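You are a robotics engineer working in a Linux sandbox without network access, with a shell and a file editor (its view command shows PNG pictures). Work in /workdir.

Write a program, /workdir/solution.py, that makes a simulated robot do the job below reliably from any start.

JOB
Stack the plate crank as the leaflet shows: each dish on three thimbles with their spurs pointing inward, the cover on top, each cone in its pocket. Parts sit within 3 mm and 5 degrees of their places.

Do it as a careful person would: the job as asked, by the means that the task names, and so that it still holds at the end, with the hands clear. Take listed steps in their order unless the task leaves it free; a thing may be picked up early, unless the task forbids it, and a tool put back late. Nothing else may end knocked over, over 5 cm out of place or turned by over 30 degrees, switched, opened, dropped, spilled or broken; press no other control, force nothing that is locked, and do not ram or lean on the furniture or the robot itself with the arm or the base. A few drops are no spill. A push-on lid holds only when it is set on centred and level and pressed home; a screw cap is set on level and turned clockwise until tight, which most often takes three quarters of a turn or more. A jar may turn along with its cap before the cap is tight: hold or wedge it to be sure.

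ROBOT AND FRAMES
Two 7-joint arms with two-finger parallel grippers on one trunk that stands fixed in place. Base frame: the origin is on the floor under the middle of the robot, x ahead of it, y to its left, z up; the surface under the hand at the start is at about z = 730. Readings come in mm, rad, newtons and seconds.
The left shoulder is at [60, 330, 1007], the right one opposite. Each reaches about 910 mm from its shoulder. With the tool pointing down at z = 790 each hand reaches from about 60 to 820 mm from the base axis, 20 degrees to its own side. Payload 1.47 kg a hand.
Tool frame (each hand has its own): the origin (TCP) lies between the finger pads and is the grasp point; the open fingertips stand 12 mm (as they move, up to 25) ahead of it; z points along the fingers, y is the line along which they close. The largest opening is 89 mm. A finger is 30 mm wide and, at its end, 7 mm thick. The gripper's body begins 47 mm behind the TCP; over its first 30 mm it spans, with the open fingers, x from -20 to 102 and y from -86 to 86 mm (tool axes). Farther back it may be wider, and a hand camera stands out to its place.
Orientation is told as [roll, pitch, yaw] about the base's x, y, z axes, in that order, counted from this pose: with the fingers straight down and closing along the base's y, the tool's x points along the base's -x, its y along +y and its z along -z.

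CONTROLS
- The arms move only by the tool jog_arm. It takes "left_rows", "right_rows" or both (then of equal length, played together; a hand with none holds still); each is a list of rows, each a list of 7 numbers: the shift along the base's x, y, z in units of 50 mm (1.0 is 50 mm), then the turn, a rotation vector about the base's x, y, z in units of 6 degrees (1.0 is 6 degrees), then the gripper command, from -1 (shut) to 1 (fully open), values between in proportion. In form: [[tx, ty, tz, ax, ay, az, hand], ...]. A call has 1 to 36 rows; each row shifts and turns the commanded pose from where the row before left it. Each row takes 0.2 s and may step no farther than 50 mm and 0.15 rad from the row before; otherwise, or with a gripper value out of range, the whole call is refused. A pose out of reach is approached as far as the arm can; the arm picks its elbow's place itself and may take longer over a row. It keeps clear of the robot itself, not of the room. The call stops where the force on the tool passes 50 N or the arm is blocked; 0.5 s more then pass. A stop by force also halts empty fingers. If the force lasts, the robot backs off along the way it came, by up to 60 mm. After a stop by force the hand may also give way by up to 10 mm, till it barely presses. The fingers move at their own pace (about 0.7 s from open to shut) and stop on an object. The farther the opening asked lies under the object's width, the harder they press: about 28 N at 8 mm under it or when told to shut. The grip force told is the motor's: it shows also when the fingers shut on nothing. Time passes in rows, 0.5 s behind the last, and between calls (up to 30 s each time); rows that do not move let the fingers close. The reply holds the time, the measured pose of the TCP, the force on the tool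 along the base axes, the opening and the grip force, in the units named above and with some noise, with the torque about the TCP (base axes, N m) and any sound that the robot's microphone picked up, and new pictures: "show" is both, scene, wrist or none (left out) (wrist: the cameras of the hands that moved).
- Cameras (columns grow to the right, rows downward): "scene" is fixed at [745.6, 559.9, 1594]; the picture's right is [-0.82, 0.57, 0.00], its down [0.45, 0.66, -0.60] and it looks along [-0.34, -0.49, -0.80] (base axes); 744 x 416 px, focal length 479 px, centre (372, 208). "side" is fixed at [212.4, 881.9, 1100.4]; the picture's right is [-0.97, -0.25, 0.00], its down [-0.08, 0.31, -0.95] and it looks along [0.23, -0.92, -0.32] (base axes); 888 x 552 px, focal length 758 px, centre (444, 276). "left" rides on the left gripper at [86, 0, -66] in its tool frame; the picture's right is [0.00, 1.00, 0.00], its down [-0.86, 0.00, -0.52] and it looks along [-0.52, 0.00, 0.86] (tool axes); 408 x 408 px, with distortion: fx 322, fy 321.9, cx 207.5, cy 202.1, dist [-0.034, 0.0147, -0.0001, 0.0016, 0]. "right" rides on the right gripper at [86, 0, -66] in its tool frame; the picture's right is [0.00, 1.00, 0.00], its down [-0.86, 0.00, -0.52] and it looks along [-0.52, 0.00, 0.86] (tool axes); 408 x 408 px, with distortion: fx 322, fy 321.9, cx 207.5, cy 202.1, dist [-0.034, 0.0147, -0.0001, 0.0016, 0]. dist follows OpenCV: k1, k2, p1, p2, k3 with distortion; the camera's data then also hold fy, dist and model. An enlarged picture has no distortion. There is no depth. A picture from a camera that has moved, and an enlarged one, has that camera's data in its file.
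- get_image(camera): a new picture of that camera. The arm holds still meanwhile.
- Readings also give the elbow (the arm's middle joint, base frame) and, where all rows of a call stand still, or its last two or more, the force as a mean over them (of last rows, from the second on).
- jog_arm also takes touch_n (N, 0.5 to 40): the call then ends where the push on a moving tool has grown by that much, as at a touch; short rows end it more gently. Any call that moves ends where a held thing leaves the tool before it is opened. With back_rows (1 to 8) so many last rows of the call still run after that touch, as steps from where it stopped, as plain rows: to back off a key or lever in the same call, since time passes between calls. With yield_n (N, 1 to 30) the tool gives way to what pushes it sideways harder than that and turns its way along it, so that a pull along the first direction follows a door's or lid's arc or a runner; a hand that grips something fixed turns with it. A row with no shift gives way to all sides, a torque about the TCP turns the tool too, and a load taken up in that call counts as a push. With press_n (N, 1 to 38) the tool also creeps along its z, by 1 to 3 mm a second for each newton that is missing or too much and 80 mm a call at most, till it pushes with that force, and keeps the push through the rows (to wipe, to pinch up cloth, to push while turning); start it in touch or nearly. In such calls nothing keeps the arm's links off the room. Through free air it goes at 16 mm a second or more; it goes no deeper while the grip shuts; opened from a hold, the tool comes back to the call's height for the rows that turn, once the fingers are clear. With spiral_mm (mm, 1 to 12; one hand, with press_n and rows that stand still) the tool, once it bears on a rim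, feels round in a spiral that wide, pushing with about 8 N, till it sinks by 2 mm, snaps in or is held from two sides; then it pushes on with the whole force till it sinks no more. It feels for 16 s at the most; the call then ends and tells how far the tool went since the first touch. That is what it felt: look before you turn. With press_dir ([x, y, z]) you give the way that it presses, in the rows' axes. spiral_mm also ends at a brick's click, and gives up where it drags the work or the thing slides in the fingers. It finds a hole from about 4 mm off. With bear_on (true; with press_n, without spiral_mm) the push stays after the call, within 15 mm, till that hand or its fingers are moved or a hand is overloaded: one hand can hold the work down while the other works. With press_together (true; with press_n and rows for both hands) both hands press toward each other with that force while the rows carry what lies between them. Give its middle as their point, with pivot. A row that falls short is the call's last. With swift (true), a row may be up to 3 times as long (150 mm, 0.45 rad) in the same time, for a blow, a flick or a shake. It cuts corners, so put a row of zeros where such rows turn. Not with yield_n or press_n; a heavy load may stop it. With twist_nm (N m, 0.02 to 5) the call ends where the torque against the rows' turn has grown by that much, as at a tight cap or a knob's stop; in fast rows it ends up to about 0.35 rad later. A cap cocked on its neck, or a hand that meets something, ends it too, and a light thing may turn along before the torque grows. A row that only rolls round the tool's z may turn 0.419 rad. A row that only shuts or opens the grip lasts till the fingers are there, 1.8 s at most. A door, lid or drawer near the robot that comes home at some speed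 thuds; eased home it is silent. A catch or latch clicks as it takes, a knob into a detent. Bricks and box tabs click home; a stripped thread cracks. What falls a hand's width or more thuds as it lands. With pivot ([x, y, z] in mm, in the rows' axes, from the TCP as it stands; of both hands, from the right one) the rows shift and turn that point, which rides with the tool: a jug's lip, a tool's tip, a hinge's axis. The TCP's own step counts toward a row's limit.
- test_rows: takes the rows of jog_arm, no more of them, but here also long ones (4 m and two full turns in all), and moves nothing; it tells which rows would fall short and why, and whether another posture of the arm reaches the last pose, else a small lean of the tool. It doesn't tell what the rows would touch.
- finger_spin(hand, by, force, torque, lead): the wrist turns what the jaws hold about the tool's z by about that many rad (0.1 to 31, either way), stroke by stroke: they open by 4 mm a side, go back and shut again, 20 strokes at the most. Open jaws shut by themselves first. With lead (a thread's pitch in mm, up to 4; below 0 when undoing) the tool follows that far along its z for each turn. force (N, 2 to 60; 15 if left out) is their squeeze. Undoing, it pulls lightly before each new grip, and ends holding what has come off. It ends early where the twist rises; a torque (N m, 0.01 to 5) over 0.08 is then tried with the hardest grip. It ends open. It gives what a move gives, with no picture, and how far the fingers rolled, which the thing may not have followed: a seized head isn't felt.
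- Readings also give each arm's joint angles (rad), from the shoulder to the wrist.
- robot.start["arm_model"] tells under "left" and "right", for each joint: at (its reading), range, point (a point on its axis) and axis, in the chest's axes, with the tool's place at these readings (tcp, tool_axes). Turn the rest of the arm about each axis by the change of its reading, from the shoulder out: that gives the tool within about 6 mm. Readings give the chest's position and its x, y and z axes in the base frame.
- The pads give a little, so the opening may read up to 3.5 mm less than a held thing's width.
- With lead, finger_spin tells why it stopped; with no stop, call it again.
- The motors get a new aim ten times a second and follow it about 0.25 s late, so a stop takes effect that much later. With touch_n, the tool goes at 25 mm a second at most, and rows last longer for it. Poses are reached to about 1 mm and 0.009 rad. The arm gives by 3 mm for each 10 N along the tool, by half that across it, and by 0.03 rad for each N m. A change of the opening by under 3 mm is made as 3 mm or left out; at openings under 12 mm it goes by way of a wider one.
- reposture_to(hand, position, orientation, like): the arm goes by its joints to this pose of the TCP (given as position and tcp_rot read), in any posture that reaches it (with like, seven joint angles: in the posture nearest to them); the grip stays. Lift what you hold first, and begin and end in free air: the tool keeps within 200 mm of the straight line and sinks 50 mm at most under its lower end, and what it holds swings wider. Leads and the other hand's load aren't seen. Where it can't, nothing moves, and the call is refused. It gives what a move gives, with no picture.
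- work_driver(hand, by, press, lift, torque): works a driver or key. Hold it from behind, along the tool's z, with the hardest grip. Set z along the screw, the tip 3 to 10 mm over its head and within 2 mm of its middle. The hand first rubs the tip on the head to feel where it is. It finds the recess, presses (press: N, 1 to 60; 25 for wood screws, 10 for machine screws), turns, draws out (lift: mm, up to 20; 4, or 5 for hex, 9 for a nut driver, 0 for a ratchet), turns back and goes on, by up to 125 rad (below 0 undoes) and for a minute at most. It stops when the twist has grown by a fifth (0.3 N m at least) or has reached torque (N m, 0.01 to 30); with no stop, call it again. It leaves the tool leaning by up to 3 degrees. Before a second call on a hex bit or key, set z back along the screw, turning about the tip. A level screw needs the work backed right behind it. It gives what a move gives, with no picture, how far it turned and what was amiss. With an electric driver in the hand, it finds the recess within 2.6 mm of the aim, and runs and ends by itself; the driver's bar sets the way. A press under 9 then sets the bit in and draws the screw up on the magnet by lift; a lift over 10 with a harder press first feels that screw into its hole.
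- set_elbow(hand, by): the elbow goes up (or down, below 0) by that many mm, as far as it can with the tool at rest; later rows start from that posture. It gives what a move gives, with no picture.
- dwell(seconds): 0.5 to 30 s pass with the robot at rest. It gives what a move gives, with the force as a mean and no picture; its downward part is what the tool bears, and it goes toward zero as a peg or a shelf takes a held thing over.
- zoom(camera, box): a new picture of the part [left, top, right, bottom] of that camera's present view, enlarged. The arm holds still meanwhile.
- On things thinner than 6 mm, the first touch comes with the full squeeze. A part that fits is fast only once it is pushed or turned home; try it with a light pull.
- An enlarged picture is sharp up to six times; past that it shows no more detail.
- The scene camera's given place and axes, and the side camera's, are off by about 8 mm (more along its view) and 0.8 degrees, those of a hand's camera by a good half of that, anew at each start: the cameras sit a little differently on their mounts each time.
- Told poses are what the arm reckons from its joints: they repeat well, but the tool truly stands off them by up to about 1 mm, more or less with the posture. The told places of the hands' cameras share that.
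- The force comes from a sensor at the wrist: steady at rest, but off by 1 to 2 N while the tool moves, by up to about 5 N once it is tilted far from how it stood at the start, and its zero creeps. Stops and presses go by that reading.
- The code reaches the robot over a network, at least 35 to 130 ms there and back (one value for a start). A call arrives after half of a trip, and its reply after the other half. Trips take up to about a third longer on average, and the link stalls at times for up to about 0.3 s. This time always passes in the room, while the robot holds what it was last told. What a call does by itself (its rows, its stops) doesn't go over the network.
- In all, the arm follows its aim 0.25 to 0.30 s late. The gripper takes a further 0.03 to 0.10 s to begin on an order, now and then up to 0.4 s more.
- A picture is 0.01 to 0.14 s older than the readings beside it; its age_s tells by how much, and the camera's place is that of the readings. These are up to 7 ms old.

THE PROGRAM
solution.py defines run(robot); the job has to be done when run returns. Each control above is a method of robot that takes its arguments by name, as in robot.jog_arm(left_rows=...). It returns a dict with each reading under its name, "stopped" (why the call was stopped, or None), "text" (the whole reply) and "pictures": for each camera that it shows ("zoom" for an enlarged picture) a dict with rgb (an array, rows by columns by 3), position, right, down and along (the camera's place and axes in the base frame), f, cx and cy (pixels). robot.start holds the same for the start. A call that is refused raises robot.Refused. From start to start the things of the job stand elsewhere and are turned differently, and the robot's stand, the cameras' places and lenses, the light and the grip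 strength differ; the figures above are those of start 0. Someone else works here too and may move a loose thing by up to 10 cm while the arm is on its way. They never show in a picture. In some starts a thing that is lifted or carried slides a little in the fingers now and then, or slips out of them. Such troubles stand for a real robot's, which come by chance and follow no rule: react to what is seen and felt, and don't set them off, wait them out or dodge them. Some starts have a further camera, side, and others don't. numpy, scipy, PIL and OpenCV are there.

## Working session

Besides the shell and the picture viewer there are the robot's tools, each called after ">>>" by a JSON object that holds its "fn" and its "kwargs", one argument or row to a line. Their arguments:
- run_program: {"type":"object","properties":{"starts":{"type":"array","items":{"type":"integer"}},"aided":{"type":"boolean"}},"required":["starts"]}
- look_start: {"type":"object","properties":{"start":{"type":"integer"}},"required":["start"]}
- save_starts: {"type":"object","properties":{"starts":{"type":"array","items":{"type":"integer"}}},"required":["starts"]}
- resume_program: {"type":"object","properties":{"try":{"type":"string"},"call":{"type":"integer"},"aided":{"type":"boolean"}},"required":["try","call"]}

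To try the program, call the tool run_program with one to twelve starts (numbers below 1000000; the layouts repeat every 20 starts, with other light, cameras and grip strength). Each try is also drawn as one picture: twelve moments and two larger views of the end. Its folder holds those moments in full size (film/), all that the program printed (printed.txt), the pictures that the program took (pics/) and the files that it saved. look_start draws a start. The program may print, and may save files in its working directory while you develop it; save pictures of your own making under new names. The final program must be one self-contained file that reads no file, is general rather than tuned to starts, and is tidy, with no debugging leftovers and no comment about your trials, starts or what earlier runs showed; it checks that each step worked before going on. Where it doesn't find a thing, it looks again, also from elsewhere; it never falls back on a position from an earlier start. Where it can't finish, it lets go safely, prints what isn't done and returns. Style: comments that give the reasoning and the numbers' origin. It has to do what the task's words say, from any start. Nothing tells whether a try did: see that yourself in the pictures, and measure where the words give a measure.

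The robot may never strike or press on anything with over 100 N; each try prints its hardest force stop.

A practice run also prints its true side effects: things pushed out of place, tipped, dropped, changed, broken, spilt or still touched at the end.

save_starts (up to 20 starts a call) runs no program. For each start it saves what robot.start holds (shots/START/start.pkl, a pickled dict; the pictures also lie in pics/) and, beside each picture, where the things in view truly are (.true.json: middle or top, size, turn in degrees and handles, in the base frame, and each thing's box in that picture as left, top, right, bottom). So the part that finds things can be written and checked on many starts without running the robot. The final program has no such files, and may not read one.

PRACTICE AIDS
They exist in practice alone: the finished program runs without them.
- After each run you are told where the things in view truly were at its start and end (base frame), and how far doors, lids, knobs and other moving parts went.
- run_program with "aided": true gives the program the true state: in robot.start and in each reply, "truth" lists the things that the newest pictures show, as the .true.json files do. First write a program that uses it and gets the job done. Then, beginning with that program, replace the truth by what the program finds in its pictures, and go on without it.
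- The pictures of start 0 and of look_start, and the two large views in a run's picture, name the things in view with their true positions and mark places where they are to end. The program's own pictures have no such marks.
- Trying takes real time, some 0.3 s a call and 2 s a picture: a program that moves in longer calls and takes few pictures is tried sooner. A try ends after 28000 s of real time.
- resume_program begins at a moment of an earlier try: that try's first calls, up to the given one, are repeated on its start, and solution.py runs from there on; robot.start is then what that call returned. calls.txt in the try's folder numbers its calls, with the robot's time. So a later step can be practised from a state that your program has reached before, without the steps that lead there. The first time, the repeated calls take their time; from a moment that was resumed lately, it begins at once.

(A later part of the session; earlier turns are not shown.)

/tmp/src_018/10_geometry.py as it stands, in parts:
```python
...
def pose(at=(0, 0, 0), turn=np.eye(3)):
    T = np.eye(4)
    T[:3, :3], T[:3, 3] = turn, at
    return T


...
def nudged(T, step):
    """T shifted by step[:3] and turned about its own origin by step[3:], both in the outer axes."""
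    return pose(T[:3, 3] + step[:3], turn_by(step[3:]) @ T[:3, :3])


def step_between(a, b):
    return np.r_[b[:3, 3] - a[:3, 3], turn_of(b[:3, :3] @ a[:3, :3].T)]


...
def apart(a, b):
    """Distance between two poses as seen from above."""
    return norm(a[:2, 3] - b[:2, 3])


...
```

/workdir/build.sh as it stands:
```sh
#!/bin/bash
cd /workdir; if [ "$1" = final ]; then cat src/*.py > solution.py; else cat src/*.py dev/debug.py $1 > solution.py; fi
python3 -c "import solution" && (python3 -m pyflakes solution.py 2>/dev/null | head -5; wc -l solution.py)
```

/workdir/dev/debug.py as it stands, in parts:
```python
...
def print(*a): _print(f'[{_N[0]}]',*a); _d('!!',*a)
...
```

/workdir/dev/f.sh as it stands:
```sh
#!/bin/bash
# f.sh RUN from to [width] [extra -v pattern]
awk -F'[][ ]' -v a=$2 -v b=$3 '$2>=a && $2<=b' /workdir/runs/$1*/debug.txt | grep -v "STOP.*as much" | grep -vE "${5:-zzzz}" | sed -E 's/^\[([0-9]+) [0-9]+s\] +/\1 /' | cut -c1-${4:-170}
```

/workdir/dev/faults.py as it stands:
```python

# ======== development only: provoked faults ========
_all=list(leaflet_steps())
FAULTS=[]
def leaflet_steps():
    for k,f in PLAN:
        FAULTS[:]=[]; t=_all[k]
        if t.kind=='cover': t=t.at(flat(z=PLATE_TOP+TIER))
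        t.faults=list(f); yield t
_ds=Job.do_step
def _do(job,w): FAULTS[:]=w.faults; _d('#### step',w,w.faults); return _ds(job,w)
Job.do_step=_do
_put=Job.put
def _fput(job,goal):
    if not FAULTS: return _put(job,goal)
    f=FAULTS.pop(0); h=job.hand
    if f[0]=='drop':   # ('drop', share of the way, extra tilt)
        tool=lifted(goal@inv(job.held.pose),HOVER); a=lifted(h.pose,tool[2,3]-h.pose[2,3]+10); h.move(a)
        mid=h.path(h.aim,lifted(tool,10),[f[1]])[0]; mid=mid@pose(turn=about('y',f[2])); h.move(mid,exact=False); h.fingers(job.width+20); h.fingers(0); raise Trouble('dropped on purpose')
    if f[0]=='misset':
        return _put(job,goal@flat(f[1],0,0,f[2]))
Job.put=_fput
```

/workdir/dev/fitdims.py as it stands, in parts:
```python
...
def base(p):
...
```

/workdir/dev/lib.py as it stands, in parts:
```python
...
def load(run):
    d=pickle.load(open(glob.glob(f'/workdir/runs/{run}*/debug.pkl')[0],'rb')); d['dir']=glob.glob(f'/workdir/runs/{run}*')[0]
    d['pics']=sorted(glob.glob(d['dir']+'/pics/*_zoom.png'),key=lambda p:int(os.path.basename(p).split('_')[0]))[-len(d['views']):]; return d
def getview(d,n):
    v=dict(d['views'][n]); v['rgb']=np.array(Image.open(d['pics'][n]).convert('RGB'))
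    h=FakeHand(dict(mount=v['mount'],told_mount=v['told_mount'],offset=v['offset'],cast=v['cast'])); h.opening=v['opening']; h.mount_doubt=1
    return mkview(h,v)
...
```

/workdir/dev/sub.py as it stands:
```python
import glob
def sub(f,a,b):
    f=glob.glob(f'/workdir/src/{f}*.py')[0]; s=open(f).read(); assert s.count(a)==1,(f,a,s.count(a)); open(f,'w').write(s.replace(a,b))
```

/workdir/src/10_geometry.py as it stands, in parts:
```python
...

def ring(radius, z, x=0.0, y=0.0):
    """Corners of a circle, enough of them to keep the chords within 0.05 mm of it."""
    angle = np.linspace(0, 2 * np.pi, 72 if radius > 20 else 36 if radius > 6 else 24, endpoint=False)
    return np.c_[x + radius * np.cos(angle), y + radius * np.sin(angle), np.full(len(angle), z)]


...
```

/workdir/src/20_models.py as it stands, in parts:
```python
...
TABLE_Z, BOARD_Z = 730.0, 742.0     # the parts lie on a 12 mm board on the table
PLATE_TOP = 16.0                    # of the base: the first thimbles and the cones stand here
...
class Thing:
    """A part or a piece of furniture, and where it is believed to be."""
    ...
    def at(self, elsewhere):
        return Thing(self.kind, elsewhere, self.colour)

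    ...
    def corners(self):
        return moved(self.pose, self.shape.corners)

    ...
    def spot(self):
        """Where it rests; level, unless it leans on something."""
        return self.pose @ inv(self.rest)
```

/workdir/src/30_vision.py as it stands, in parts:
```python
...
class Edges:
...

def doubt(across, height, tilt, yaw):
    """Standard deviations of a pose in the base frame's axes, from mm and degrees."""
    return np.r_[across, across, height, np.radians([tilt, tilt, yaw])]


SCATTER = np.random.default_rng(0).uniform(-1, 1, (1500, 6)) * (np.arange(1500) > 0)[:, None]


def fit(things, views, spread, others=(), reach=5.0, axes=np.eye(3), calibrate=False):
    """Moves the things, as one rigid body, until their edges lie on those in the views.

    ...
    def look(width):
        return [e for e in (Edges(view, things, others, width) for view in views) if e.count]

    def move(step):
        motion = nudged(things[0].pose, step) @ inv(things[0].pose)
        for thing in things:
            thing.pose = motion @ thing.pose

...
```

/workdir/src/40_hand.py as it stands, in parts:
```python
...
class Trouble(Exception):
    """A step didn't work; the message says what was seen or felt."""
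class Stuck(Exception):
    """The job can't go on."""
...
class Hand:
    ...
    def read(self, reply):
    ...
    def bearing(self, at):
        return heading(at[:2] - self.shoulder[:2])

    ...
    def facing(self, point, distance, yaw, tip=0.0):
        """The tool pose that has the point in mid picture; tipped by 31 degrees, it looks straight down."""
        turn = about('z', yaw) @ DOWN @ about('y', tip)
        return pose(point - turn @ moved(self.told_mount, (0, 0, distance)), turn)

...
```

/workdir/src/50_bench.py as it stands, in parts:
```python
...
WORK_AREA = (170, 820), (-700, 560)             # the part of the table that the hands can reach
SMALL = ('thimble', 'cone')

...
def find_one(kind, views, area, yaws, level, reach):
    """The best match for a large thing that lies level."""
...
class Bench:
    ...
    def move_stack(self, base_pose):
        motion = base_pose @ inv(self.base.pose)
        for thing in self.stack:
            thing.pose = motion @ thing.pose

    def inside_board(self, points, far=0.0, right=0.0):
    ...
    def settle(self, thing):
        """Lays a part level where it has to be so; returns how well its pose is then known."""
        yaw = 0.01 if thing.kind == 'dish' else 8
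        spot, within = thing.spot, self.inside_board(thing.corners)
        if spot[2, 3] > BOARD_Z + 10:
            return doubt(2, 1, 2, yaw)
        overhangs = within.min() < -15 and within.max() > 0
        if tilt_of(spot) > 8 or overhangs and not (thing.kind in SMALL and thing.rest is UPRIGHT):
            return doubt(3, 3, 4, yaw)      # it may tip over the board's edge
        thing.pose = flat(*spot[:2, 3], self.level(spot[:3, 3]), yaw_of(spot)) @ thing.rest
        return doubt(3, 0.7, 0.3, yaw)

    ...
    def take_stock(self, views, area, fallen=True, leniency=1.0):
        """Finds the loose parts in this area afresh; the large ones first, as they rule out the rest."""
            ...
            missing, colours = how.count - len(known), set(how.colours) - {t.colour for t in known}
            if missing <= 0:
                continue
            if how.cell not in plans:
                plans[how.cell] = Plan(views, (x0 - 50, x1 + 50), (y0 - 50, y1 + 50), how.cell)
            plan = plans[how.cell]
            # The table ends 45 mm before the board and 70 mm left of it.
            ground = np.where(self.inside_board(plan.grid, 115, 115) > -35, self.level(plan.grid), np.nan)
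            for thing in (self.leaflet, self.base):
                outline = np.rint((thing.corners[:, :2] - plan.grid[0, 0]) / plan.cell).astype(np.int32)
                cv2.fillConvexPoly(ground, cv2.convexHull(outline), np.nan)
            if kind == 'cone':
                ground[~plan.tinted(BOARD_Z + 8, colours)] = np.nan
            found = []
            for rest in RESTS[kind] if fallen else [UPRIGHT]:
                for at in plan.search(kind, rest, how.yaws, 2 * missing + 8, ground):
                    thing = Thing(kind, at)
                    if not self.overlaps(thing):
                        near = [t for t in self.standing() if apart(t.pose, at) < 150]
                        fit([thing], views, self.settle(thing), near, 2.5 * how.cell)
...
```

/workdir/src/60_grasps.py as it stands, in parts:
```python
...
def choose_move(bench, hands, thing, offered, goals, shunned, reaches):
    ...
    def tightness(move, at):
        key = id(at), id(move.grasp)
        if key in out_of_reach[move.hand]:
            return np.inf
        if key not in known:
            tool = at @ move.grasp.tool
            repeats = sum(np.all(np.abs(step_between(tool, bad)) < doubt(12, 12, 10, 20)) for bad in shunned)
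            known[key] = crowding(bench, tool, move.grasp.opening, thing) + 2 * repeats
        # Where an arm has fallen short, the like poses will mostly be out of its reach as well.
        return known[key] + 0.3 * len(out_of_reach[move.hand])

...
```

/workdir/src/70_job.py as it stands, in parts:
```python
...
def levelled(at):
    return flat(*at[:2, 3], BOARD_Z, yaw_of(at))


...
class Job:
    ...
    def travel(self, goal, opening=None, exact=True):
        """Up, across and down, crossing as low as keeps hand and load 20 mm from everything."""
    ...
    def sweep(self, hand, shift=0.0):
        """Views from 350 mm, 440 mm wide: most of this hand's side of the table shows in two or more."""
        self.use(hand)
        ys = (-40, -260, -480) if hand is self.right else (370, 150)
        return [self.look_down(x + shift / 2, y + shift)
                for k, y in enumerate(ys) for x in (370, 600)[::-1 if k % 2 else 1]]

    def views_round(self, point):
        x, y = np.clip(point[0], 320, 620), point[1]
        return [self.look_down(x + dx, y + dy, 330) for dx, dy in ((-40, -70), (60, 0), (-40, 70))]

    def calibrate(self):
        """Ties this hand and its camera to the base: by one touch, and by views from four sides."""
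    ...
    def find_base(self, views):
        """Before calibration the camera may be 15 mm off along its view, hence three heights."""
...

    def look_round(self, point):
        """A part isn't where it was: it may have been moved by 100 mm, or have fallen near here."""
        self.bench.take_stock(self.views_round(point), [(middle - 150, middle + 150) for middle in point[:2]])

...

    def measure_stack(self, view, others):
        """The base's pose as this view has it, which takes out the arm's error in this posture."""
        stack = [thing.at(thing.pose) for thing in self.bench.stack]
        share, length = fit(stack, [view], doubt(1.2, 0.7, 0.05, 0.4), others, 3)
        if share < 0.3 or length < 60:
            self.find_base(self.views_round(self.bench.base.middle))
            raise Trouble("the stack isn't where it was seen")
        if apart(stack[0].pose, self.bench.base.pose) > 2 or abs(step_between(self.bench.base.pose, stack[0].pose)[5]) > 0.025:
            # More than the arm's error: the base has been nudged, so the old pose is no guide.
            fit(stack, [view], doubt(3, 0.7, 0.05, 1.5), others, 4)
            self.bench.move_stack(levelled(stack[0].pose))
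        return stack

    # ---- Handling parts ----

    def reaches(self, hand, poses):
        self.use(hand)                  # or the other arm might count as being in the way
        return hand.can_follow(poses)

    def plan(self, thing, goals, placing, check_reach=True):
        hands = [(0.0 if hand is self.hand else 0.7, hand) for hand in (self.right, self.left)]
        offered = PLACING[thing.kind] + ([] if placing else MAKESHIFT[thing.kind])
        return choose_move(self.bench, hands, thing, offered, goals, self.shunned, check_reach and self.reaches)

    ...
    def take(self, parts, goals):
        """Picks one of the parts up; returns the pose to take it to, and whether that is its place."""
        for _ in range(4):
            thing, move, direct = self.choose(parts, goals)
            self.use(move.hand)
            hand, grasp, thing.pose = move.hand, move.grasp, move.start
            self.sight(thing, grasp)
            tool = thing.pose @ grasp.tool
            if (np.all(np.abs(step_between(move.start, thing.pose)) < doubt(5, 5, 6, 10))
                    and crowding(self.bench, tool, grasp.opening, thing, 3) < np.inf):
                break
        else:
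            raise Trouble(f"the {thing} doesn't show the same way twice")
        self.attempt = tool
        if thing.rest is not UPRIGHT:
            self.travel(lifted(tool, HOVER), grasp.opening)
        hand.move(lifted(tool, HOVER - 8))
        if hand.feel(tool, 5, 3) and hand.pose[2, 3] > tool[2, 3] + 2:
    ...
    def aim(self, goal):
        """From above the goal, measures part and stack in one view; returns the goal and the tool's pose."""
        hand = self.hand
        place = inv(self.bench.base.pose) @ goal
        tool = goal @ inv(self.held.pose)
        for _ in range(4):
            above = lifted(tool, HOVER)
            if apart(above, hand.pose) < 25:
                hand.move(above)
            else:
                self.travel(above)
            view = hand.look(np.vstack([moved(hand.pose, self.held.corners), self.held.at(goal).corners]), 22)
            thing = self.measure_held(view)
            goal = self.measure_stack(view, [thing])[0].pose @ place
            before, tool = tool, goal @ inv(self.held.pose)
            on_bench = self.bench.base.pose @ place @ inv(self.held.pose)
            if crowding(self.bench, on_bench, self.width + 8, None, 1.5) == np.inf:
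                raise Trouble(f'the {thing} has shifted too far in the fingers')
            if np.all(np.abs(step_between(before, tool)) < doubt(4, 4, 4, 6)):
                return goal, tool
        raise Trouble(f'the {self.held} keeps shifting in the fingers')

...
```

```bash
cd /workdir && cat dev/lib.py; ls runs/026_start60/pics | head -30; ls runs | wc -l; grep -n "leaflet" runs/026_start60/debug.txt | head
```

```text
import glob,pickle,json,sys,time,os
from PIL import Image
for _f in sorted(glob.glob('/workdir/src/*.py')): exec(compile(open(_f).read(),_f,'exec'))
def truth(s):
    t=json.load(open(glob.glob(f'/workdir/shots/{s%20}/pics/*scene.true.json')[0])); t=t if isinstance(t,list) else t.get('things',t)
    out=[]
    for o in t:
        c=np.array(o['centre']); a=o['yaw']+90
        if 'base' in o['name']: out.append(Thing('base',flat(c[0],c[1],742,a-180)@pose((-14.5,0,0))))
        elif 'thimble' in o['name']: out.append(Thing('thimble',flat(c[0],c[1],742,a)@pose((-9,0,0))))
        else: out.append(Thing('dish',flat(c[0],c[1],742,0)))
    return out
def overlay(view,things,sc=1.0,label='',others=()):
    im=cv2.resize(view.rgb,None,fx=sc,fy=sc,interpolation=cv2.INTER_CUBIC if sc>=1 else cv2.INTER_AREA)
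    m=cv2.resize(view.usable,im.shape[1::-1])>.5; im[cv2.morphologyEx(m.astype(np.uint8),cv2.MORPH_GRADIENT,np.ones((2,2)))>0]=(255,0,255)
    if things:
        e=Edges(view,things,others,1.25)
        if e.count:
            for u,w in zip((view.project(e.points)+.5)*sc-.5,e.nearest(.5)[1]): cv2.circle(im,tuple(np.round(u*16).astype(int).tolist()),11,(0,255,255) if w>.3 else (255,0,0),-1,cv2.LINE_AA,4)
    cv2.putText(im,label,(4,14),0,.45,(255,255,0),1); return im
def mont(ims,n,out='/workdir/pics/a.png'):
    ims=list(ims)
    while len(ims)%n: ims.append(0*ims[0])
    Image.fromarray(np.vstack([np.hstack(ims[i:i+n]) for i in range(0,len(ims),n)])).save(out)
def ps(T): return f'({T[0,3]:.1f},{T[1,3]:.1f},{T[2,3]:.1f}) yaw {yaw_of(T):.1f} tilt {tilt_of(T):.1f}'
class FakeHand:
    def __init__(s,d): s.__dict__.update(d); s.opening=89; s.mount_doubt=1.5; s.lens=dict(f=322); s.offset=np.array([0,0,d.get('rise',0)]) if 'offset' not in d else d['offset']; s.cast=d.get('cast',np.zeros(2))
def mkview(h,v):
    C=v['told_tool']@h.told_mount; h.pose=pose(h.offset)@v['told_tool']
    return View(h,dict(rgb=v['rgb'],f=v['f'],cx=v['centre'][0]+.5,cy=v['centre'][1]+.5,position=C[:3,3],right=C[:3,0],down=C[:3,1],along=C[:3,2]))
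SURV=[22,23,24,26,27,30,31,32,34,37,38,39]
def survey(s):
    d=pickle.load(open(glob.glob(f'/workdir/runs/010_start{s}/survey.pkl')[0],'rb')); out={}
    off=d['right']['base'][:3,3]-d['left']['base'][:3,3]
    for side,n in (('right',6),('left',4)):
        h=FakeHand(d[side]['hand'])
        if side=='left':
            for v in d[side]['V']: v['told_tool']=pose(off)@v['told_tool']
        V=[mkview(h,v) for v in d[side]['V']]; out[side]=V[:n]; out[side+'_cal']=V[n:n+4]; out[side+'_leaf']=V[-1]
    out['base']=Thing('base',d['right']['base']); out['all']=out['right']+out['left']; return out
def mosaic(views,z=750,xs=(180,850),ys=(-700,560)):
    X,Y=np.meshgrid(np.arange(xs[1],xs[0],-1.),np.arange(ys[1],ys[0],-1.),indexing='ij'); P=np.stack([X,Y,0*X+z],-1)
    best=np.full(X.shape,1e9); out=np.zeros(X.shape+(3,),np.uint8)
    for v in views:
        uv=v.project(P); d=np.where(sample(v.usable,uv)>.99,norm(P-v.camera[:3,3],axis=-1),1e10); m=d<best; out[m]=sample(v.rgb,uv)[m]; best[m]=d[m]
    return out
def load(run):
    d=pickle.load(open(glob.glob(f'/workdir/runs/{run}*/debug.pkl')[0],'rb')); d['dir']=glob.glob(f'/workdir/runs/{run}*')[0]
    d['pics']=sorted(glob.glob(d['dir']+'/pics/*_zoom.png'),key=lambda p:int(os.path.basename(p).split('_')[0]))[-len(d['views']):]; return d
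def getview(d,n):
    v=dict(d['views'][n]); v['rgb']=np.array(Image.open(d['pics'][n]).convert('RGB'))
    h=FakeHand(dict(mount=v['mount'],told_mount=v['told_mount'],offset=v['offset'],cast=v['cast'])); h.opening=v['opening']; h.mount_doubt=1
    return mkview(h,v)
def show(run,ns,cols=3,size=600,raw=False):
    d=load(run); ims=[]
    for n in ns:
        v=getview(d,n); L=[l for l in d['log'] if l[1]==n]; last={}
        for l in L: last[l[0]]=l
        things=[Thing(k,p) for l in last.values() for k,p in l[3]]
        sc=size/v.rgb.shape[0]
        if raw: ims.append(cv2.resize(v.rgb,(size,size),interpolation=cv2.INTER_AREA))
        ims.append(overlay(v,things,sc,f'v{n} '+' '.join(f'{k} {l[2]:.2f}' for k,l in last.items()))[:size,:size])
    mont(ims,cols)
if __name__=='__main__' and len(sys.argv)>2 and sys.argv[0].endswith('lib.py'):
    show(sys.argv[1],[int(a) for a in sys.argv[2].split(',')],*[int(a) for a in sys.argv[3:]])
000_left.json
000_left.png
000_right.json
000_right.png
000_scene.json
000_scene.png
000_side.json
000_side.png
008_zoom.json
008_zoom.png
012_zoom.json
012_zoom.png
014_zoom.json
014_zoom.png
016_zoom.json
016_zoom.png
019_zoom.json
019_zoom.png
022_zoom.json
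022_zoom.png
032_zoom.json
032_zoom.png
037_zoom.json
037_zoom.png
041_zoom.json
041_zoom.png
046_zoom.json
046_zoom.png
049_zoom.json
049_zoom.png
78
12:[72 110s]   find_one v10 leaflet q0.67 L1503 (714.8,-54.4,730.0) y2.8 t0.0 d(2.8,-4.4,0.0|-0.0,-0.0,-0.2)
```

View /workdir/pics/leaf.png

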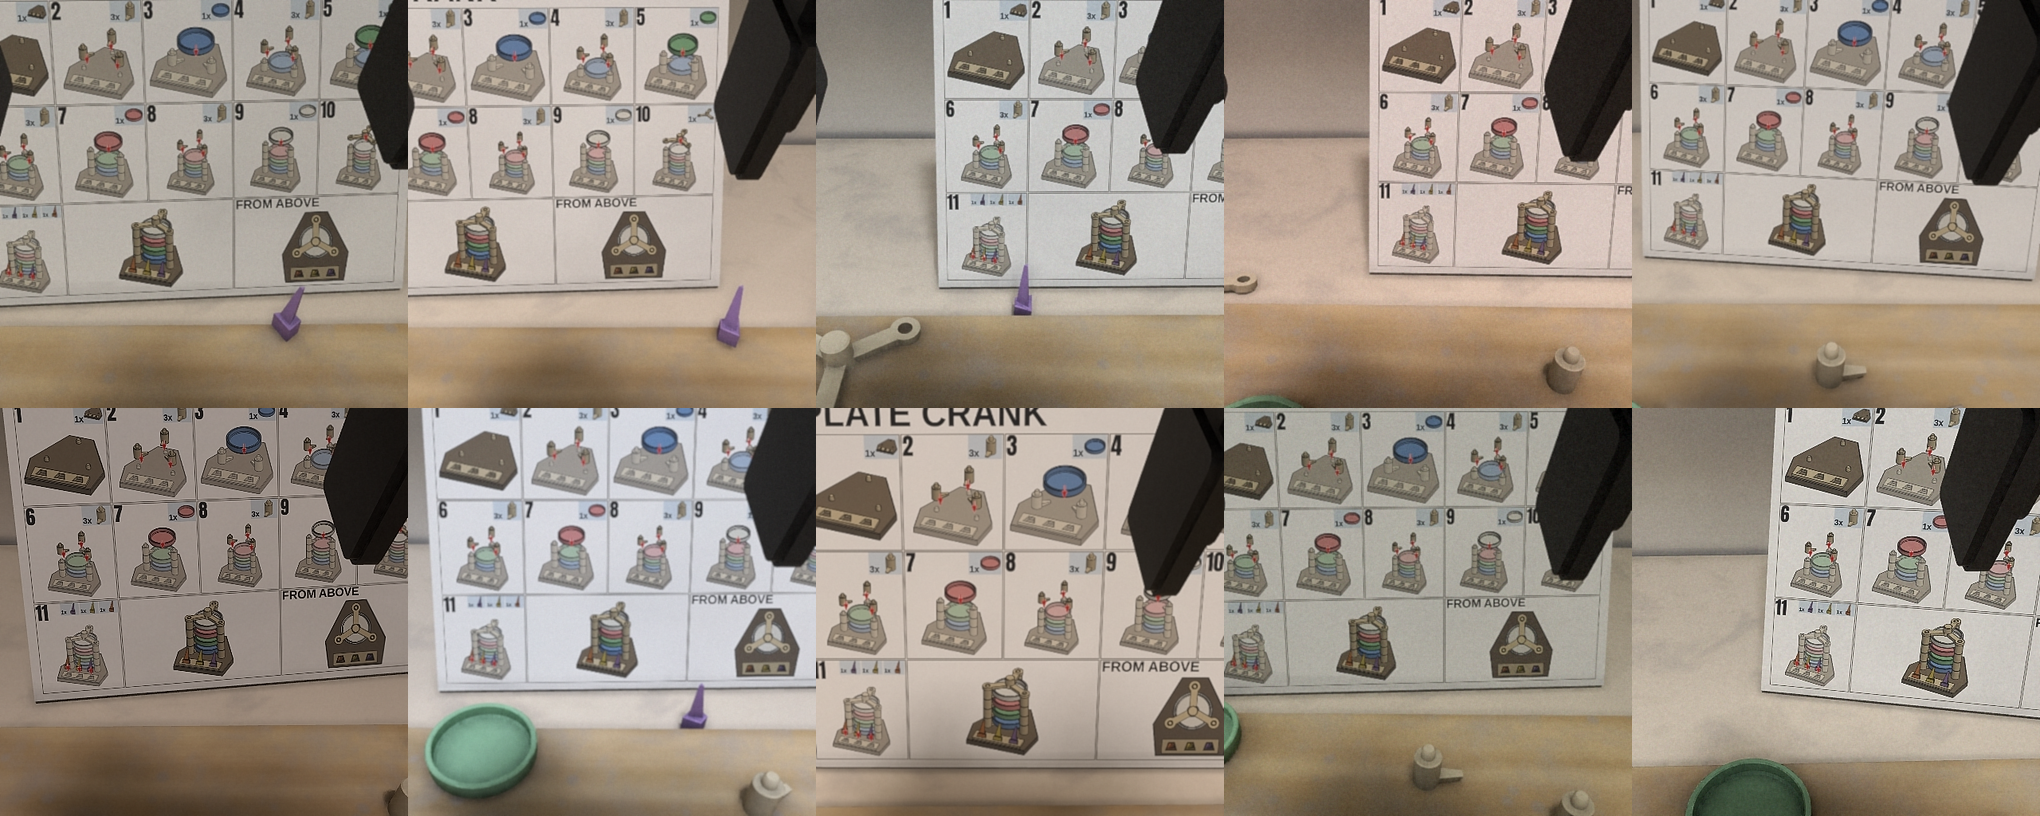

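```bash
cd /workdir && for r in runs/02[0-6]_*; do n=$(grep -v "is stacked" $r/printed.txt | tr '\n' '|' | cut -c1-330); [ -n "$n" ] && echo "$(basename $r): $n"; done
```

```text
020_start58: time_s: 397.8|left_position: [350.2, 470.1, 998.1]|left_tcp_rot: [0.0, -0.002, -2.691]|left_wrist_force: [0.1, 0.1, -0.3]|left_torque: [-0.01, 0.02, 0.0]|left_opening: 18.3|left_finger_force: 0.2|left_joint angles: [0.878, -1.068, -0.895, 2.37, -0.754, 1.609, 0.75]|left_elbow: [-63.1, 542.1, 1176.9]|right_position: [401.9, -317.
021_start18: park l [ 350.  469. 1000.] tw 0 E [ -69.  389. 1269.] [ 0.23 -0.64 -0.55  2.43 -0.33  1.29  0.32]|go r [ 398. -321.  881.] tw 69 E [  20. -339. 1302.] [ 0.12 -0.32 -0.09  2.63 -0.04  0.83 -1.18]|go r [499.  59. 920.] tw -42 E [ 202. -234. 1250.] [ 0.52  0.44  0.26  1.61 -0.12  1.11  0.81]|go r [ 399. -320.  881.] tw 69 E [  18. 
022_start5: [83] Trying again: dropped on purpose.|[124] Trying again: the thimble sits 0.3 mm and 9.5 degrees off its place (edges matched: 82%).|[154] Trying again: dropped on purpose.|[181] Trying again: the thimble sits 0.5 mm and 5.3 degrees off its place (edges matched: 72%).|[210] Trying again: dropped on purpose.|[225] Trying again:
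023_start40: [119] The thimble stopped 5.4 mm above its seat; aiming again.|[123] The thimble stopped 4.8 mm above its seat; aiming again.|[127] The thimble stopped 5.8 mm above its seat; aiming again.|[127] Trying again: the thimble won't go home.|[148] The thimble stopped 5.0 mm above its seat; aiming again.|[171] Trying again: the blue di
023_start50: [24] Looking again: the base is not where it was seen.|[381] The white dish stopped 6.2 mm above its seat; aiming again.|[399] Trying again: the left hand ended 40 mm from its goal (stopped in row 4 (left hand): the held thing left the tool; the commanded pose is now the measured one).|
023_start52: [364] Trying again: the left hand ended 1 mm from its goal (stopped in row 2 (left hand): the held thing left the tool; the commanded pose is now the measured one).|
023_start66: [433] Trying again: the left hand ended 4 mm from its goal (out of reach).|
023_start67: [73] Looking again: the views of the base disagree.|[83] Looking again: the base doesn't show.|
023_start78: [84] Trying again: the thimble isn't where it was seen.|
024_start41: [37] Looking again: the views of the base disagree.|
024_start45: [76] Looking again: the views of the base disagree.|
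024_start48: [39] Looking again: the views of the base disagree.|[503] Trying again: the jaws closed to 0 mm on the purple cone.|[514] Trying again: the jaws closed to 0 mm on the purple cone.|[525] Trying again: the jaws closed to 0 mm on the purple cone.|[540] Trying again: the jaws closed to 0 mm on the purple cone.|[552] Trying again: th
024_start49: [419] Trying again: the hands have no way to take the purple cone.|[425] Trying again: the hands have no way to take the purple cone.|[431] Trying again: the hands have no way to take the purple cone.|[437] Trying again: the hands have no way to take the purple cone.|[443] Trying again: the hands have no way to take the purple c
024_start53: [71] Looking again: the views of the base disagree.|
024_start55: [279] Trying again: the pink dish isn't where it was seen.|
024_start59: [175] Trying again: the thimble isn't where it was seen.|
025_start8: [129] Trying again: the purple cone left the fingers.|
026_start61: [82] Trying again: the thimble isn't where it was seen.|[214] Trying again: the right hand ended 0 mm from its goal (stopped in row 2 (right hand): the held thing left the tool; the commanded pose is now the measured one).|
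026_start62: [244] Trying again: the thimble isn't where it was seen.|
026_start65: [244] The thimble stopped 3.1 mm above its seat; aiming again.|[251] Trying again: the thimble sits 0.9 mm and 9.3 degrees off its place (edges matched: 69%).|[278] Trying again: the thimble isn't where it was seen.|
026_start70: [243] Trying again: the thimble sits 0.7 mm and 9.0 degrees off its place (edges matched: 71%).|[308] The thimble stopped 3.9 mm above its seat; aiming again.|
026_start88: [37] Looking again: the views of the base disagree.|
026_start89: [69] Looking again: the views of the base disagree.|[166] The blue dish stopped 3.4 mm above its seat; aiming again.|
```

```bash
cd /workdir && dev/f.sh 023_start50 365 420 220 "stock"; echo; dev/f.sh 026_start61 205 235 200 stock
```

```text
367 plan white dish (423.0,371.6,741.5) y0.0 t1.3 left cost 1.7 to (469.9,-9.2,857.0) y179.0 t0.0 L1/0 w8 az90 lean0 at[41.  0. 32.] tw 57/-48 0.2s
371 sight v72 white dish q0.93 (422.0,371.4,742.1) y-30.0 t0.2 d(-1.1,-0.1,0.6|0.7,1.3,-0.0) n1
373 feel False d(0.3,0.2,-0.2|-0.1,-0.1,-0.1) [-1.6 -0.2  0.6] 24.8
374 fingers 0 7.2 [-1.9 -0.3  0.8]
379 measure_held v73 white dish q0.89 (470.1,-8.5,902.0) y179.1 t0.3 d(-0.7,0.1,-0.1|-0.2,-0.1,-0.0) n1
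379 measure_held v73 white dish q0.89 (470.1,-8.5,902.0) y179.1 t0.3 d(-0.7,0.1,-0.1|-0.2,-0.1,0.0) n27
379 measure_stack v73 base q0.70 L2155 (470.0,-9.5,742.6) y179.1 t0.0 d(0.1,-0.3,0.6|0.0,0.0,0.1)
381 feel True d(0.9,-0.3,6.0|0.1,-0.2,0.1) [-1.6  0.   0.7] 7.2
381 !! The white dish stopped 6.2 mm above its seat; aiming again.
383 measure_held v74 white dish q0.66 (468.5,-9.7,899.1) y179.1 t1.8 d(0.7,0.7,3.2|0.5,-2.0,0.0) n1
383 measure_held v74 white dish q0.84 (469.2,-8.6,895.6) y179.1 t0.9 d(-0.5,-0.0,6.6|-0.1,-1.2,-0.0) n27
383 measure_held v74 white dish q0.88 (469.2,-8.6,895.6) y179.1 t1.0 d(-0.0,-0.0,0.0|-0.0,-0.0,-0.0) n1
383 measure_stack v74 base q0.70 L2171 (469.9,-9.4,742.3) y179.1 t0.0 d(-0.1,-0.2,0.3|0.0,0.0,0.1)
385 measure_held v75 white dish q0.84 (469.4,-9.3,902.9) y179.1 t0.3 d(-0.1,-0.0,0.1|-0.0,-0.1,-0.0) n1
385 measure_held v75 white dish q0.84 (469.4,-9.3,902.9) y179.1 t0.3 d(-0.1,-0.0,0.1|-0.0,-0.1,-0.0) n27
385 measure_stack v75 base q0.70 L2058 (470.1,-9.6,742.5) y179.1 t0.0 d(0.2,-0.4,0.5|-0.0,0.0,0.1)
387 feel False d(0.1,-0.3,-0.0|-0.1,0.3,0.0) [-1.5 -0.1  0.4] 7.2
388 fingers 18 18.4 [-1.5 -0.1  0.7]
390 measure_stack v76 base q0.69 L1914 (470.3,-9.6,742.4) y179.1 t0.0 d(0.4,-0.5,0.4|-0.0,-0.0,0.1)
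390 check v76 white dish q0.89 (470.4,-10.1,857.0) y179.1 t0.2 d(0.1,-0.5,-0.4|0.1,-0.2,0.0) n1
391 plan cover (607.0,279.7,737.0) y106.6 t9.5 left cost 0.1 to (469.9,-9.2,878.0) y59.0 t0.0 L9/0 w24 az-105 lean0 at[ 0.  0. 36.] tw 7/-6 0.1s
394 sight v77 cover q0.74 (606.4,279.3,737.8) y106.7 t9.4 d(-0.6,-0.5,0.9|-0.8,0.1,0.1) n1
396 feel False d(-0.2,0.3,0.5|0.0,0.4,-0.1) [-1.9 -0.2  0.4] 40.3
397 fingers 0 25.6 [-1.8  0.1  0.6]
399 STOP stopped in row 4 (left hand): the held thing left the tool; the commanded pose is now the measured one [([611.8, 277.8, 918.6], 0.0)]
399 !! Trying again: the left hand ended 40 mm from its goal (stopped in row 4 (left hand): the held thing left the tool; the commanded pose is now the measured one).
407 plan cover (611.0,280.0,737.0) y110.2 t8.7 left cost 0.1 to (469.9,-9.2,878.0) y179.0 t0.0 L9/0 w24 az-120 lean0 at[ 0.  0. 36.] tw -4/99 0.1s
410 sight v81 cover q0.74 (610.0,279.9,737.0) y110.2 t8.9 d(-0.9,-0.1,-0.0|-0.1,0.2,0.0) n1
412 feel False d(-0.5,-0.1,0.2|-0.2,0.2,0.2) [-1.5 -0.3  0.9] 40.3
413 fingers 0 25.6 [-1.9 -0.6  1.2]
417 measure_held v82 cover q0.69 (469.9,-9.7,923.4) y178.7 t0.1 d(-0.3,0.2,-0.3|0.1,0.0,0.0) n1
417 measure_held v82 cover q0.69 (469.9,-9.7,923.4) y178.7 t0.1 d(-0.3,0.2,-0.3|0.1,0.0,0.0) n27
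417 measure_stack v82 base q0.51 L2464 (470.5,-9.6,742.7) y178.9 t0.1 d(0.6,-0.5,0.7|0.1,0.0,-0.1)
419 feel True d(0.7,0.3,2.2|-0.1,0.0,0.1) [-1.8 -0.5  1.2] 25.6
420 fingers 34 34.7 [-1.9 -0.5  0.7]

205 plan green dish (416.0,204.8,741.3) y0.0 t0.4 right cost 1.2 to (360.9,39.2,797.0) y2.2 t0.0 L0/0 w8 az90 lean0 at[41.  0. 32.] tw -23/45 0.5s
210 sight v44 green dish q0.92 (414.3,205.1,741.7) y-60.0 t0.0 d(-1.6,0.3,-0.3|-0.0,0.0,-0.0) n1
212 feel False d(0.3,-0.3,0.4|-0.2,0.1,-0.2) [-0.1 -0.4  0.4] 24.9
213 fingers 0 7.3 [ 0.  -0.8  0.5]
214 STOP stopped in row 2 (right hand): the held thing left the tool; the commanded pose is now the measured one [([435.4, 169.2, 799.3], 0.0)]
214 !! Trying again: the right hand ended 0 mm from its goal (stopped in row 2 (right hand): the held thing left the tool; the commanded pose is now the measured one).
222 plan green dish (414.5,201.8,741.6) y0.0 t0.1 right cost 1.1 to (360.9,39.2,797.0) y122.2 t0.0 L0/0 w8 az-90 lean0 at[41.  0. 32.] tw 62/-23 0.3s
226 sight v48 green dish q0.92 (413.5,201.5,741.7) y-150.0 t0.1 d(-1.0,-0.3,-0.3|-0.1,-0.1,0.0) n1
228 feel False d(-0.1,0.4,0.7|-0.0,-0.3,0.0) [-0.2 -0.4  0.3] 24.4
229 fingers 0 7.3 [ 0.3 -0.5  2.1]
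234 measure_held v49 green dish q0.82 (359.4,38.6,841.9) y122.5 t0.3 d(-1.3,0.1,-0.1|0.2,0.1,0.0) n1
234 measure_held v49 green dish q0.82 (359.4,38.5,841.8) y122.5 t0.3 d(-1.3,0.1,-0.1|0.2,0.1,-0.0) n27
234 measure_stack v49 base q0.71 L789 (360.9,38.8,742.5) y2.3 t0.0 d(0.0,-0.3,0.5|0.0,-0.0,0.0)
```

```bash
cd /workdir && for k in leaflet board; do echo $k; for r in runs/02[3-6]_*; do [ -f $r/debug.txt ] && (grep "find_one.* $k " $r/debug.txt | sed -E 's/.*q([0-9.]+) L([0-9]+) \(([^)]*)\) y([-0-9.]+).*/\1/' | sort -r | head -1 | tr '\n' ' '; echo -n "|"); done; echo; done; for r in runs/02[3-6]_*; do grep "find_one.* leaflet " $r/debug.txt | sort -k6 -r | head -1 | cut -d' ' -f8-12; done | head -40 | paste - - -
```

```text
leaflet
0.66 |0.68 |0.69 |0.68 |0.71 |0.65 |0.65 |0.70 |0.64 |0.70 |0.68 |0.65 |0.71 |0.59 |0.67 |0.63 |0.63 |0.65 |0.63 |0.60 |0.67 |0.69 |0.67 |0.66 |0.64 |0.68 |0.70 |0.71 |0.63 |0.66 |
board
0.60 |0.75 |0.72 |0.68 |0.80 |0.66 |0.64 |0.77 |0.70 |0.68 |0.75 |0.72 |0.71 |0.66 |0.72 |0.66 |0.73 |0.75 |0.71 |0.61 |0.73 |0.72 |0.76 |0.74 |0.69 |0.68 |0.67 |0.76 |0.75 |0.66 |
q0.66 L1521 (726.0,-63.5,730.0) y2.6 t0.0	q0.68 L1561 (726.9,-220.0,730.1) y-1.4 t0.0	q0.69 L1406 (633.7,-150.5,730.0) y2.9 t0.0
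q0.68 L1481 (638.6,-186.2,730.0) y2.0 t0.0	q0.71 L1539 (782.1,-75.8,730.1) y-4.0 t0.0	q0.65 L1412 (681.7,-108.8,730.0) y2.4 t0.0
q0.65 L1458 (712.1,-96.3,730.1) y-0.9 t0.0	q0.70 L1682 (772.0,-6.7,730.1) y0.6 t0.0	q0.64 L1313 (624.7,22.7,730.0) y2.8 t0.0
q0.70 L1412 (633.8,-116.6,730.0) y5.9 t0.0	q0.68 L1445 (764.6,-51.7,730.0) y2.9 t0.0	q0.65 L1525 (681.5,-206.3,730.0) y-8.5 t0.0
q0.71 L1310 (638.8,-125.7,730.0) y1.4 t0.0	q0.59 L1458 (679.1,-66.7,730.0) y5.4 t0.0	q0.67 L1339 (727.5,-64.3,730.0) y-1.8 t0.0
q0.63 L1271 (628.1,4.9,730.0) y-3.7 t0.0	q0.63 L1732 (730.0,-84.3,730.0) y2.9 t0.0	q0.65 L1416 (629.1,-154.0,730.0) y-1.3 t0.0
q0.63 L1704 (762.7,-51.0,730.0) y3.3 t0.0	q0.60 L1686 (763.4,-50.6,730.1) y3.0 t0.0	q0.67 L1503 (714.8,-54.4,730.0) y2.8 t0.0
q0.69 L1312 (629.3,21.3,730.0) y2.2 t0.0	q0.67 L1396 (669.0,-200.7,730.0) y0.4 t0.0	q0.66 L1529 (726.3,-219.7,730.0) y-2.5 t0.0
q0.64 L1374 (636.8,-111.8,730.0) y7.1 t0.0	q0.68 L1627 (763.1,-50.2,730.1) y2.8 t0.0	q0.70 L1436 (680.4,-206.6,730.1) y-8.5 t0.0
q0.71 L1640 (631.4,-154.2,730.0) y3.7 t0.0	q0.63 L1514 (765.2,-50.5,730.1) y2.5 t0.0	q0.66 L1512 (681.1,-205.8,730.0) y-8.9 t0.0
```

```bash
cd /workdir && cat > /tmp/ms.py <<'E'
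import sys; sys.argv=['x']
exec(open('/workdir/dev/lib.py').read())
rng=np.random.default_rng(0); out=[]
for run in ('026_start60','026_start63','026_start69'):
    d=load(run); L=[l for l in d['log'] if l[0]=='measure_stack']
    for l in L[::3]:
        v=getview(d,l[1]); others=[Thing(k,p) for k,p in l[4]]
        for dist in (5,9,15,30,70):
            st=[Thing(k,p) for k,p in l[3]]; b=st[0].pose; a=rng.uniform(0,6.28)
            M=nudged(b,np.r_[dist*np.cos(a),dist*np.sin(a),0,0,0,np.radians(rng.uniform(-1,1)*dist/4)])@inv(b)
            for t in st: t.pose=M@t.pose
            s,n=fit(st,[v],doubt(1.2,.7,.05,.4),others,3)
            out.append((dist,s,apart(st[0].pose,b),l[2]))
out=np.array(out)
for dist in (5,9,15,30,70):
    o=out[out[:,0]==dist]; bad=o[:,2]>2
    print(dist,'recovered',(~bad).sum(),'of',len(o),'bad shares',np.sort(o[bad,1])[::-1][:10].round(2),'good min',o[~bad,1].min() if (~bad).any() else None)
print('true',np.sort(np.unique(out[:,3]))[:8].round(2))
E
time python3 /tmp/ms.py
```

```text
5 recovered 28 of 42 bad shares [0.51 0.48 0.43 0.43 0.41 0.4  0.37 0.37 0.37 0.35] good min 0.4524254699972949
9 recovered 0 of 42 bad shares [0.44 0.4  0.38 0.37 0.37 0.36 0.35 0.35 0.34 0.34] good min None
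15 recovered 0 of 42 bad shares [0.35 0.34 0.29 0.29 0.28 0.25 0.23 0.22 0.22 0.21] good min None
30 recovered 0 of 42 bad shares [0.18 0.18 0.18 0.17 0.17 0.17 0.16 0.16 0.15 0.15] good min None
70 recovered 0 of 42 bad shares [0.16 0.15 0.15 0.14 0.14 0.14 0.13 0.12 0.11 0.11] good min None
true [0.58 0.59 0.59 0.6  0.61 0.62 0.64 0.65]
real	0m15.360s
user	0m28.918s
sys	0m0.439s
```

```bash
cd /workdir && cat > /tmp/ms.py <<'E'
import sys; sys.argv=['x']
exec(open('/workdir/dev/lib.py').read())
rng=np.random.default_rng(0); out=[]
def ms(st,v,others):
    b=st[0].pose
    a,w=([t.at(t.pose) for t in st] for _ in range(2))
    s,n=fit(a,[v],doubt(1.2,.7,.05,.4),others,3)
    fit(w,[v],doubt(6,.7,.05,2),others,12)
    s2,n2=fit(w,[v],doubt(3,.7,.05,1.5),others,4)
    return (s2,w,1,s2-s) if s2>s+.04 else (s,a,0,s2-s)
for run in ('026_start60','026_start63','026_start69','024_start48'):
    d=load(run); L=[l for l in d['log'] if l[0]=='measure_stack']
    for l in L[::3]:
        v=getview(d,l[1]); others=[Thing(k,p) for k,p in l[4]]
        for dist in (0,2.5,5,9,15,30,70):
            st=[Thing(k,p) for k,p in l[3]]; b=st[0].pose; a=rng.uniform(0,6.28)
            M=nudged(b,np.r_[dist*np.cos(a),dist*np.sin(a),0,0,0,np.radians(rng.uniform(-1,1)*dist/4)])@inv(b)
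            if dist==0: M=l[5]@inv(b)
            for t in st: t.pose=M@t.pose
            s,st,w,g=ms(st,v,others)
            out.append((dist,s,apart(st[0].pose,b),l[2],w,g))
out=np.array(out)
for dist in (0,2.5,5,9,15,30,70):
    o=out[out[:,0]==dist]; bad=o[:,2]>1.2
    print(dist,'recovered',(~bad).sum(),'of',len(o),'wide',o[:,4].sum(),'gain',o[:,5].min().round(2),o[:,5].max().round(2),'bad shares',np.sort(o[bad,1])[::-1][:10].round(2),'good min',o[~bad,1].min() if (~bad).any() else None)
print('true',np.sort(np.unique(out[:,3]))[:8].round(2))
E
time python3 /tmp/ms.py
```

```text
0 recovered 54 of 56 wide 2.0 gain -0.0 0.12 bad shares [0.77 0.7 ] good min 0.5765683910532635
2.5 recovered 54 of 56 wide 1.0 gain -0.01 0.04 bad shares [0.77 0.7 ] good min 0.5779190087521314
5 recovered 54 of 56 wide 30.0 gain -0.01 0.55 bad shares [0.77 0.7 ] good min 0.5748229882504333
9 recovered 53 of 56 wide 55.0 gain -0.01 0.64 bad shares [0.77 0.7  0.43] good min 0.5790405181963098
15 recovered 52 of 56 wide 56.0 gain 0.07 0.76 bad shares [0.77 0.7  0.44 0.35] good min 0.4910601789235056
30 recovered 0 of 56 wide 43.0 gain 0.01 0.55 bad shares [0.69 0.44 0.4  0.39 0.37 0.36 0.34 0.33 0.3  0.29] good min None
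70 recovered 0 of 56 wide 21.0 gain -0.01 0.16 bad shares [0.31 0.25 0.25 0.24 0.21 0.18 0.18 0.17 0.17 0.16] good min None
true [0.58 0.58 0.59 0.59 0.6  0.6  0.61 0.61]
real	1m30.631s
user	2m48.571s
sys	0m2.381s
```

```bash
cd /workdir && grep -H "measure_stack" runs/02[3-6]_*/debug.txt | sed -E 's/runs\/([^\/]*)\/debug.txt:.*measure_stack (v[0-9]+) base q([0-9.]+) (L[0-9]+).*/\3 \1 \2 \4/' | sort | head -24 | paste - - - -; grep -H "measure_stack" runs/02[3-6]_*/debug.txt | wc -l
```

```text
0.44 023_start40 v79 L1958	0.44 026_start62 v72 L2142	0.45 023_start40 v75 L1294	0.45 023_start67 v80 L2192
0.48 023_start40 v76 L1323	0.48 024_start56 v47 L563	0.49 026_start89 v78 L1729	0.50 023_start40 v80 L1825
0.50 024_start56 v48 L353	0.51 023_start50 v82 L2464	0.51 024_start56 v70 L1931	0.51 026_start65 v77 L2287
0.51 026_start89 v85 L2189	0.52 023_start67 v81 L2037	0.52 023_start78 v72 L2457	0.52 024_start56 v69 L2551
0.52 026_start61 v76 L2325	0.52 026_start62 v73 L1940	0.52 026_start63 v69 L1799	0.53 023_start52 v65 L1383
0.53 024_start45 v75 L2480	0.53 024_start53 v76 L2388	0.53 024_start54 v68 L2362	0.53 024_start55 v73 L2478
1165
```

```bash
cd /workdir && cp -r src /tmp/src_before_tidy && python3 - <<'E'
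exec(open('dev/sub.py').read())
s=open('src/70_job.py').read()
a=s.index('    def measure_stack('); b=s.index('    # ---- Handling parts')
s=s[:a]+'''    def measure_stack(self, view, others):
        """The stack as this view has it, which takes out the arm's error in this posture."""
        bench = self.bench
        still, pushed = ([thing.at(thing.pose) for thing in bench.stack] for _ in range(2))
        share, length = fit(still, [view], doubt(1.2, 0.7, 0.05, 0.4), others, 3)
        # The base is loose, too. It has been pushed if a fit that may roam matches better, and
        # lies farther off than twice the arm's error.
        fit(pushed, [view], doubt(6, 0.7, 0.05, 2), others, 12)
        roaming, _ = fit(pushed, [view], doubt(3, 0.7, 0.05, 1.5), others, 4)
        if roaming > max(share, 0.45) and not alike(bench.base.pose, pushed[0].pose, doubt(2, 5, 1, 1.4)):
            bench.move_stack(levelled(pushed[0].pose))
            return pushed
        if share < 0.37 or length < 60:
            self.find_base(self.views_round(bench.base.middle))
            raise Trouble("the stack isn't where it was seen")
        return still

'''+s[b:]
a=s.index('    def survey('); b=s.index('    def look_round(')
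s=s[:a]+'''    def tie_to_base(self, views):
        """Finds the base and calibrates on it; the base may be moved meanwhile, so this may take several tries."""
        bench = self.bench
        for shift in (0, 60, -60, 30):
            try:
                if not bench.base:
                    self.find_base(self.sweep(self.hand, shift) if shift else views)
                elif shift:
                    self.find_base(self.views_round(bench.base.middle + (shift / 2, 0, 0)))
                return self.calibrate()
            except Trouble as trouble:
                print(f'Looking again: {trouble}.')
        raise Stuck("the base can't be found")

    def find_leaflet(self):
        """It stands behind the board, and the hands have to keep clear of it."""
        hand, y = self.hand, self.bench.base.pose[1, 3]
        for shift in (-90, -200, 20):
            self.travel(hand.facing((750, y + shift, 860), 420, hand.bearing((500, y)) - 35, -12), exact=False)
            share, leaflet = find_one('leaflet', [hand.look()], BEHIND_BOARD, np.arange(-15, 15.1, 1.5), TABLE_Z, 15)
            if share > 0.35:
                return leaflet
        print('No leaflet shows behind the board.')
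        return None

    def survey(self):
        """Finds the base, the leaflet, the board and the parts."""
        bench, views = self.bench, self.sweep(self.right)
        self.tie_to_base(views)
        bench.leaflet = self.find_leaflet()
        views += self.sweep(self.left)
        self.tie_to_base(views)
        for shift in (0, 70, -70):
            if shift:
                views = self.sweep(self.right, shift) + self.sweep(self.left, shift)
            share, board = find_one('board', views, WORK_AREA, np.arange(-9, 9.1, 0.75), TABLE_Z, 8)
            if share > 0.3:
                bench.board = board
                return bench.take_stock(views, WORK_AREA, fallen=False, leniency=0.65)
        raise Stuck("the board can't be found")

'''+s[b:]
open('src/70_job.py','w').write(s)
sub('70',"""            if (np.all(np.abs(step_between(move.start, thing.pose)) < doubt(5, 5, 6, 10))
""","""            if (alike(move.start, thing.pose, doubt(5, 5, 6, 10))
""")
sub('70',"if np.all(np.abs(step_between(before, tool)) < doubt(4, 4, 4, 6)):","if alike(before, tool, doubt(4, 4, 4, 6)):")
sub('60',"sum(np.all(np.abs(step_between(tool, bad)) < doubt(12, 12, 10, 20)) for bad in shunned)","sum(alike(tool, bad, doubt(12, 12, 10, 20)) for bad in shunned)")
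sub('30','''def doubt(across, height, tilt, yaw):
    """Standard deviations of a pose in the base frame's axes, from mm and degrees."""
    return np.r_[across, across, height, np.radians([tilt, tilt, yaw])]


''','')
sub('10','''def ring(radius''','''def doubt(across, height, tilt, yaw):
    """How far a pose may be off along and about the base frame's axes, from mm and degrees."""
    return np.r_[across, across, height, np.radians([tilt, tilt, yaw])]


def alike(a, b, limits):
    return bool(np.all(np.abs(step_between(a, b)) < limits))


def ring(radius''')
sub('50',"SMALL = (","BEHIND_BOARD = (500, 1050), (-450, 350)         # from the board's middle to the wall\nSMALL = (")
sub('50','''        for thing in self.stack:
            thing.pose = motion @ thing.pose
''','''        for thing in self.stack + [t for t in self.loose if t.on_stack]:
            thing.pose = motion @ thing.pose
''')
sub('50',"if spot[2, 3] > BOARD_Z + 10:","if thing.on_stack:")
sub('20','''        return self.pose @ inv(self.rest)
''','''        return self.pose @ inv(self.rest)

    @property
    def on_stack(self):
        return self.spot[2, 3] > BOARD_Z + 10
''')
sub('50','''            for thing in (self.leaflet, self.base):
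                outline = np.rint((thing.corners[:, :2] - plan.grid[0, 0]) / plan.cell).astype(np.int32)
                cv2.fillConvexPoly(ground, cv2.convexHull(outline), np.nan)
''','''            plate = BOARD_Z + PLATE_TOP if fallen and kind in SMALL else np.nan
            for thing, height in ((self.leaflet, np.nan), (self.base, plate)):
                if thing:
                    outline = np.rint((thing.corners[:, :2] - plan.grid[0, 0]) / plan.cell).astype(np.int32)
                    cv2.fillConvexPoly(ground, cv2.convexHull(outline), height)
''')
E
cat >> dev/faults.py <<'E'
_do2=Job.do_step
def _do3(job,w):
    for f in [f for f in w.faults if f[0]=='shiftbase']:
        w.faults.remove(f); job.bench.move_stack(nudged(job.bench.base.pose,np.r_[f[1],f[2],0,0,0,np.radians(f[3])]))
    return _do2(job,w)
Job.do_step=_do3
E
cat > /tmp/plan.py <<'E'
PLAN=[(0,[('shiftbase',50,-70,15),('drop',.9,25)]),(1,[('drop',.85,-20)]),(2,[('shiftbase',8,-6,3)]),(3,[]),(4,[('shiftbase',-40,30,-10)]),(5,[('drop',.85,20)]),(17,[('drop',.9,20)]),(18,[('drop',.85,-20)])]
E
./build.sh "dev/faults.py /tmp/plan.py"
```

```text
1627 solution.py
```

```bash
cd /workdir && cat > /tmp/plan.py <<'E'
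PLAN=[(0,[('shiftbase',50,-70,15)]),(1,[('drop',.9,-25)]),(2,[('shiftbase',8,-6,3),('drop',.88,25)]),(3,[]),(4,[('shiftbase',-40,30,-10)]),(5,[('drop',.85,20)]),(17,[('drop',.9,20)]),(18,[('drop',.85,-20)])]
E
./build.sh "dev/faults.py /tmp/plan.py"
```

```text
1627 solution.py
```

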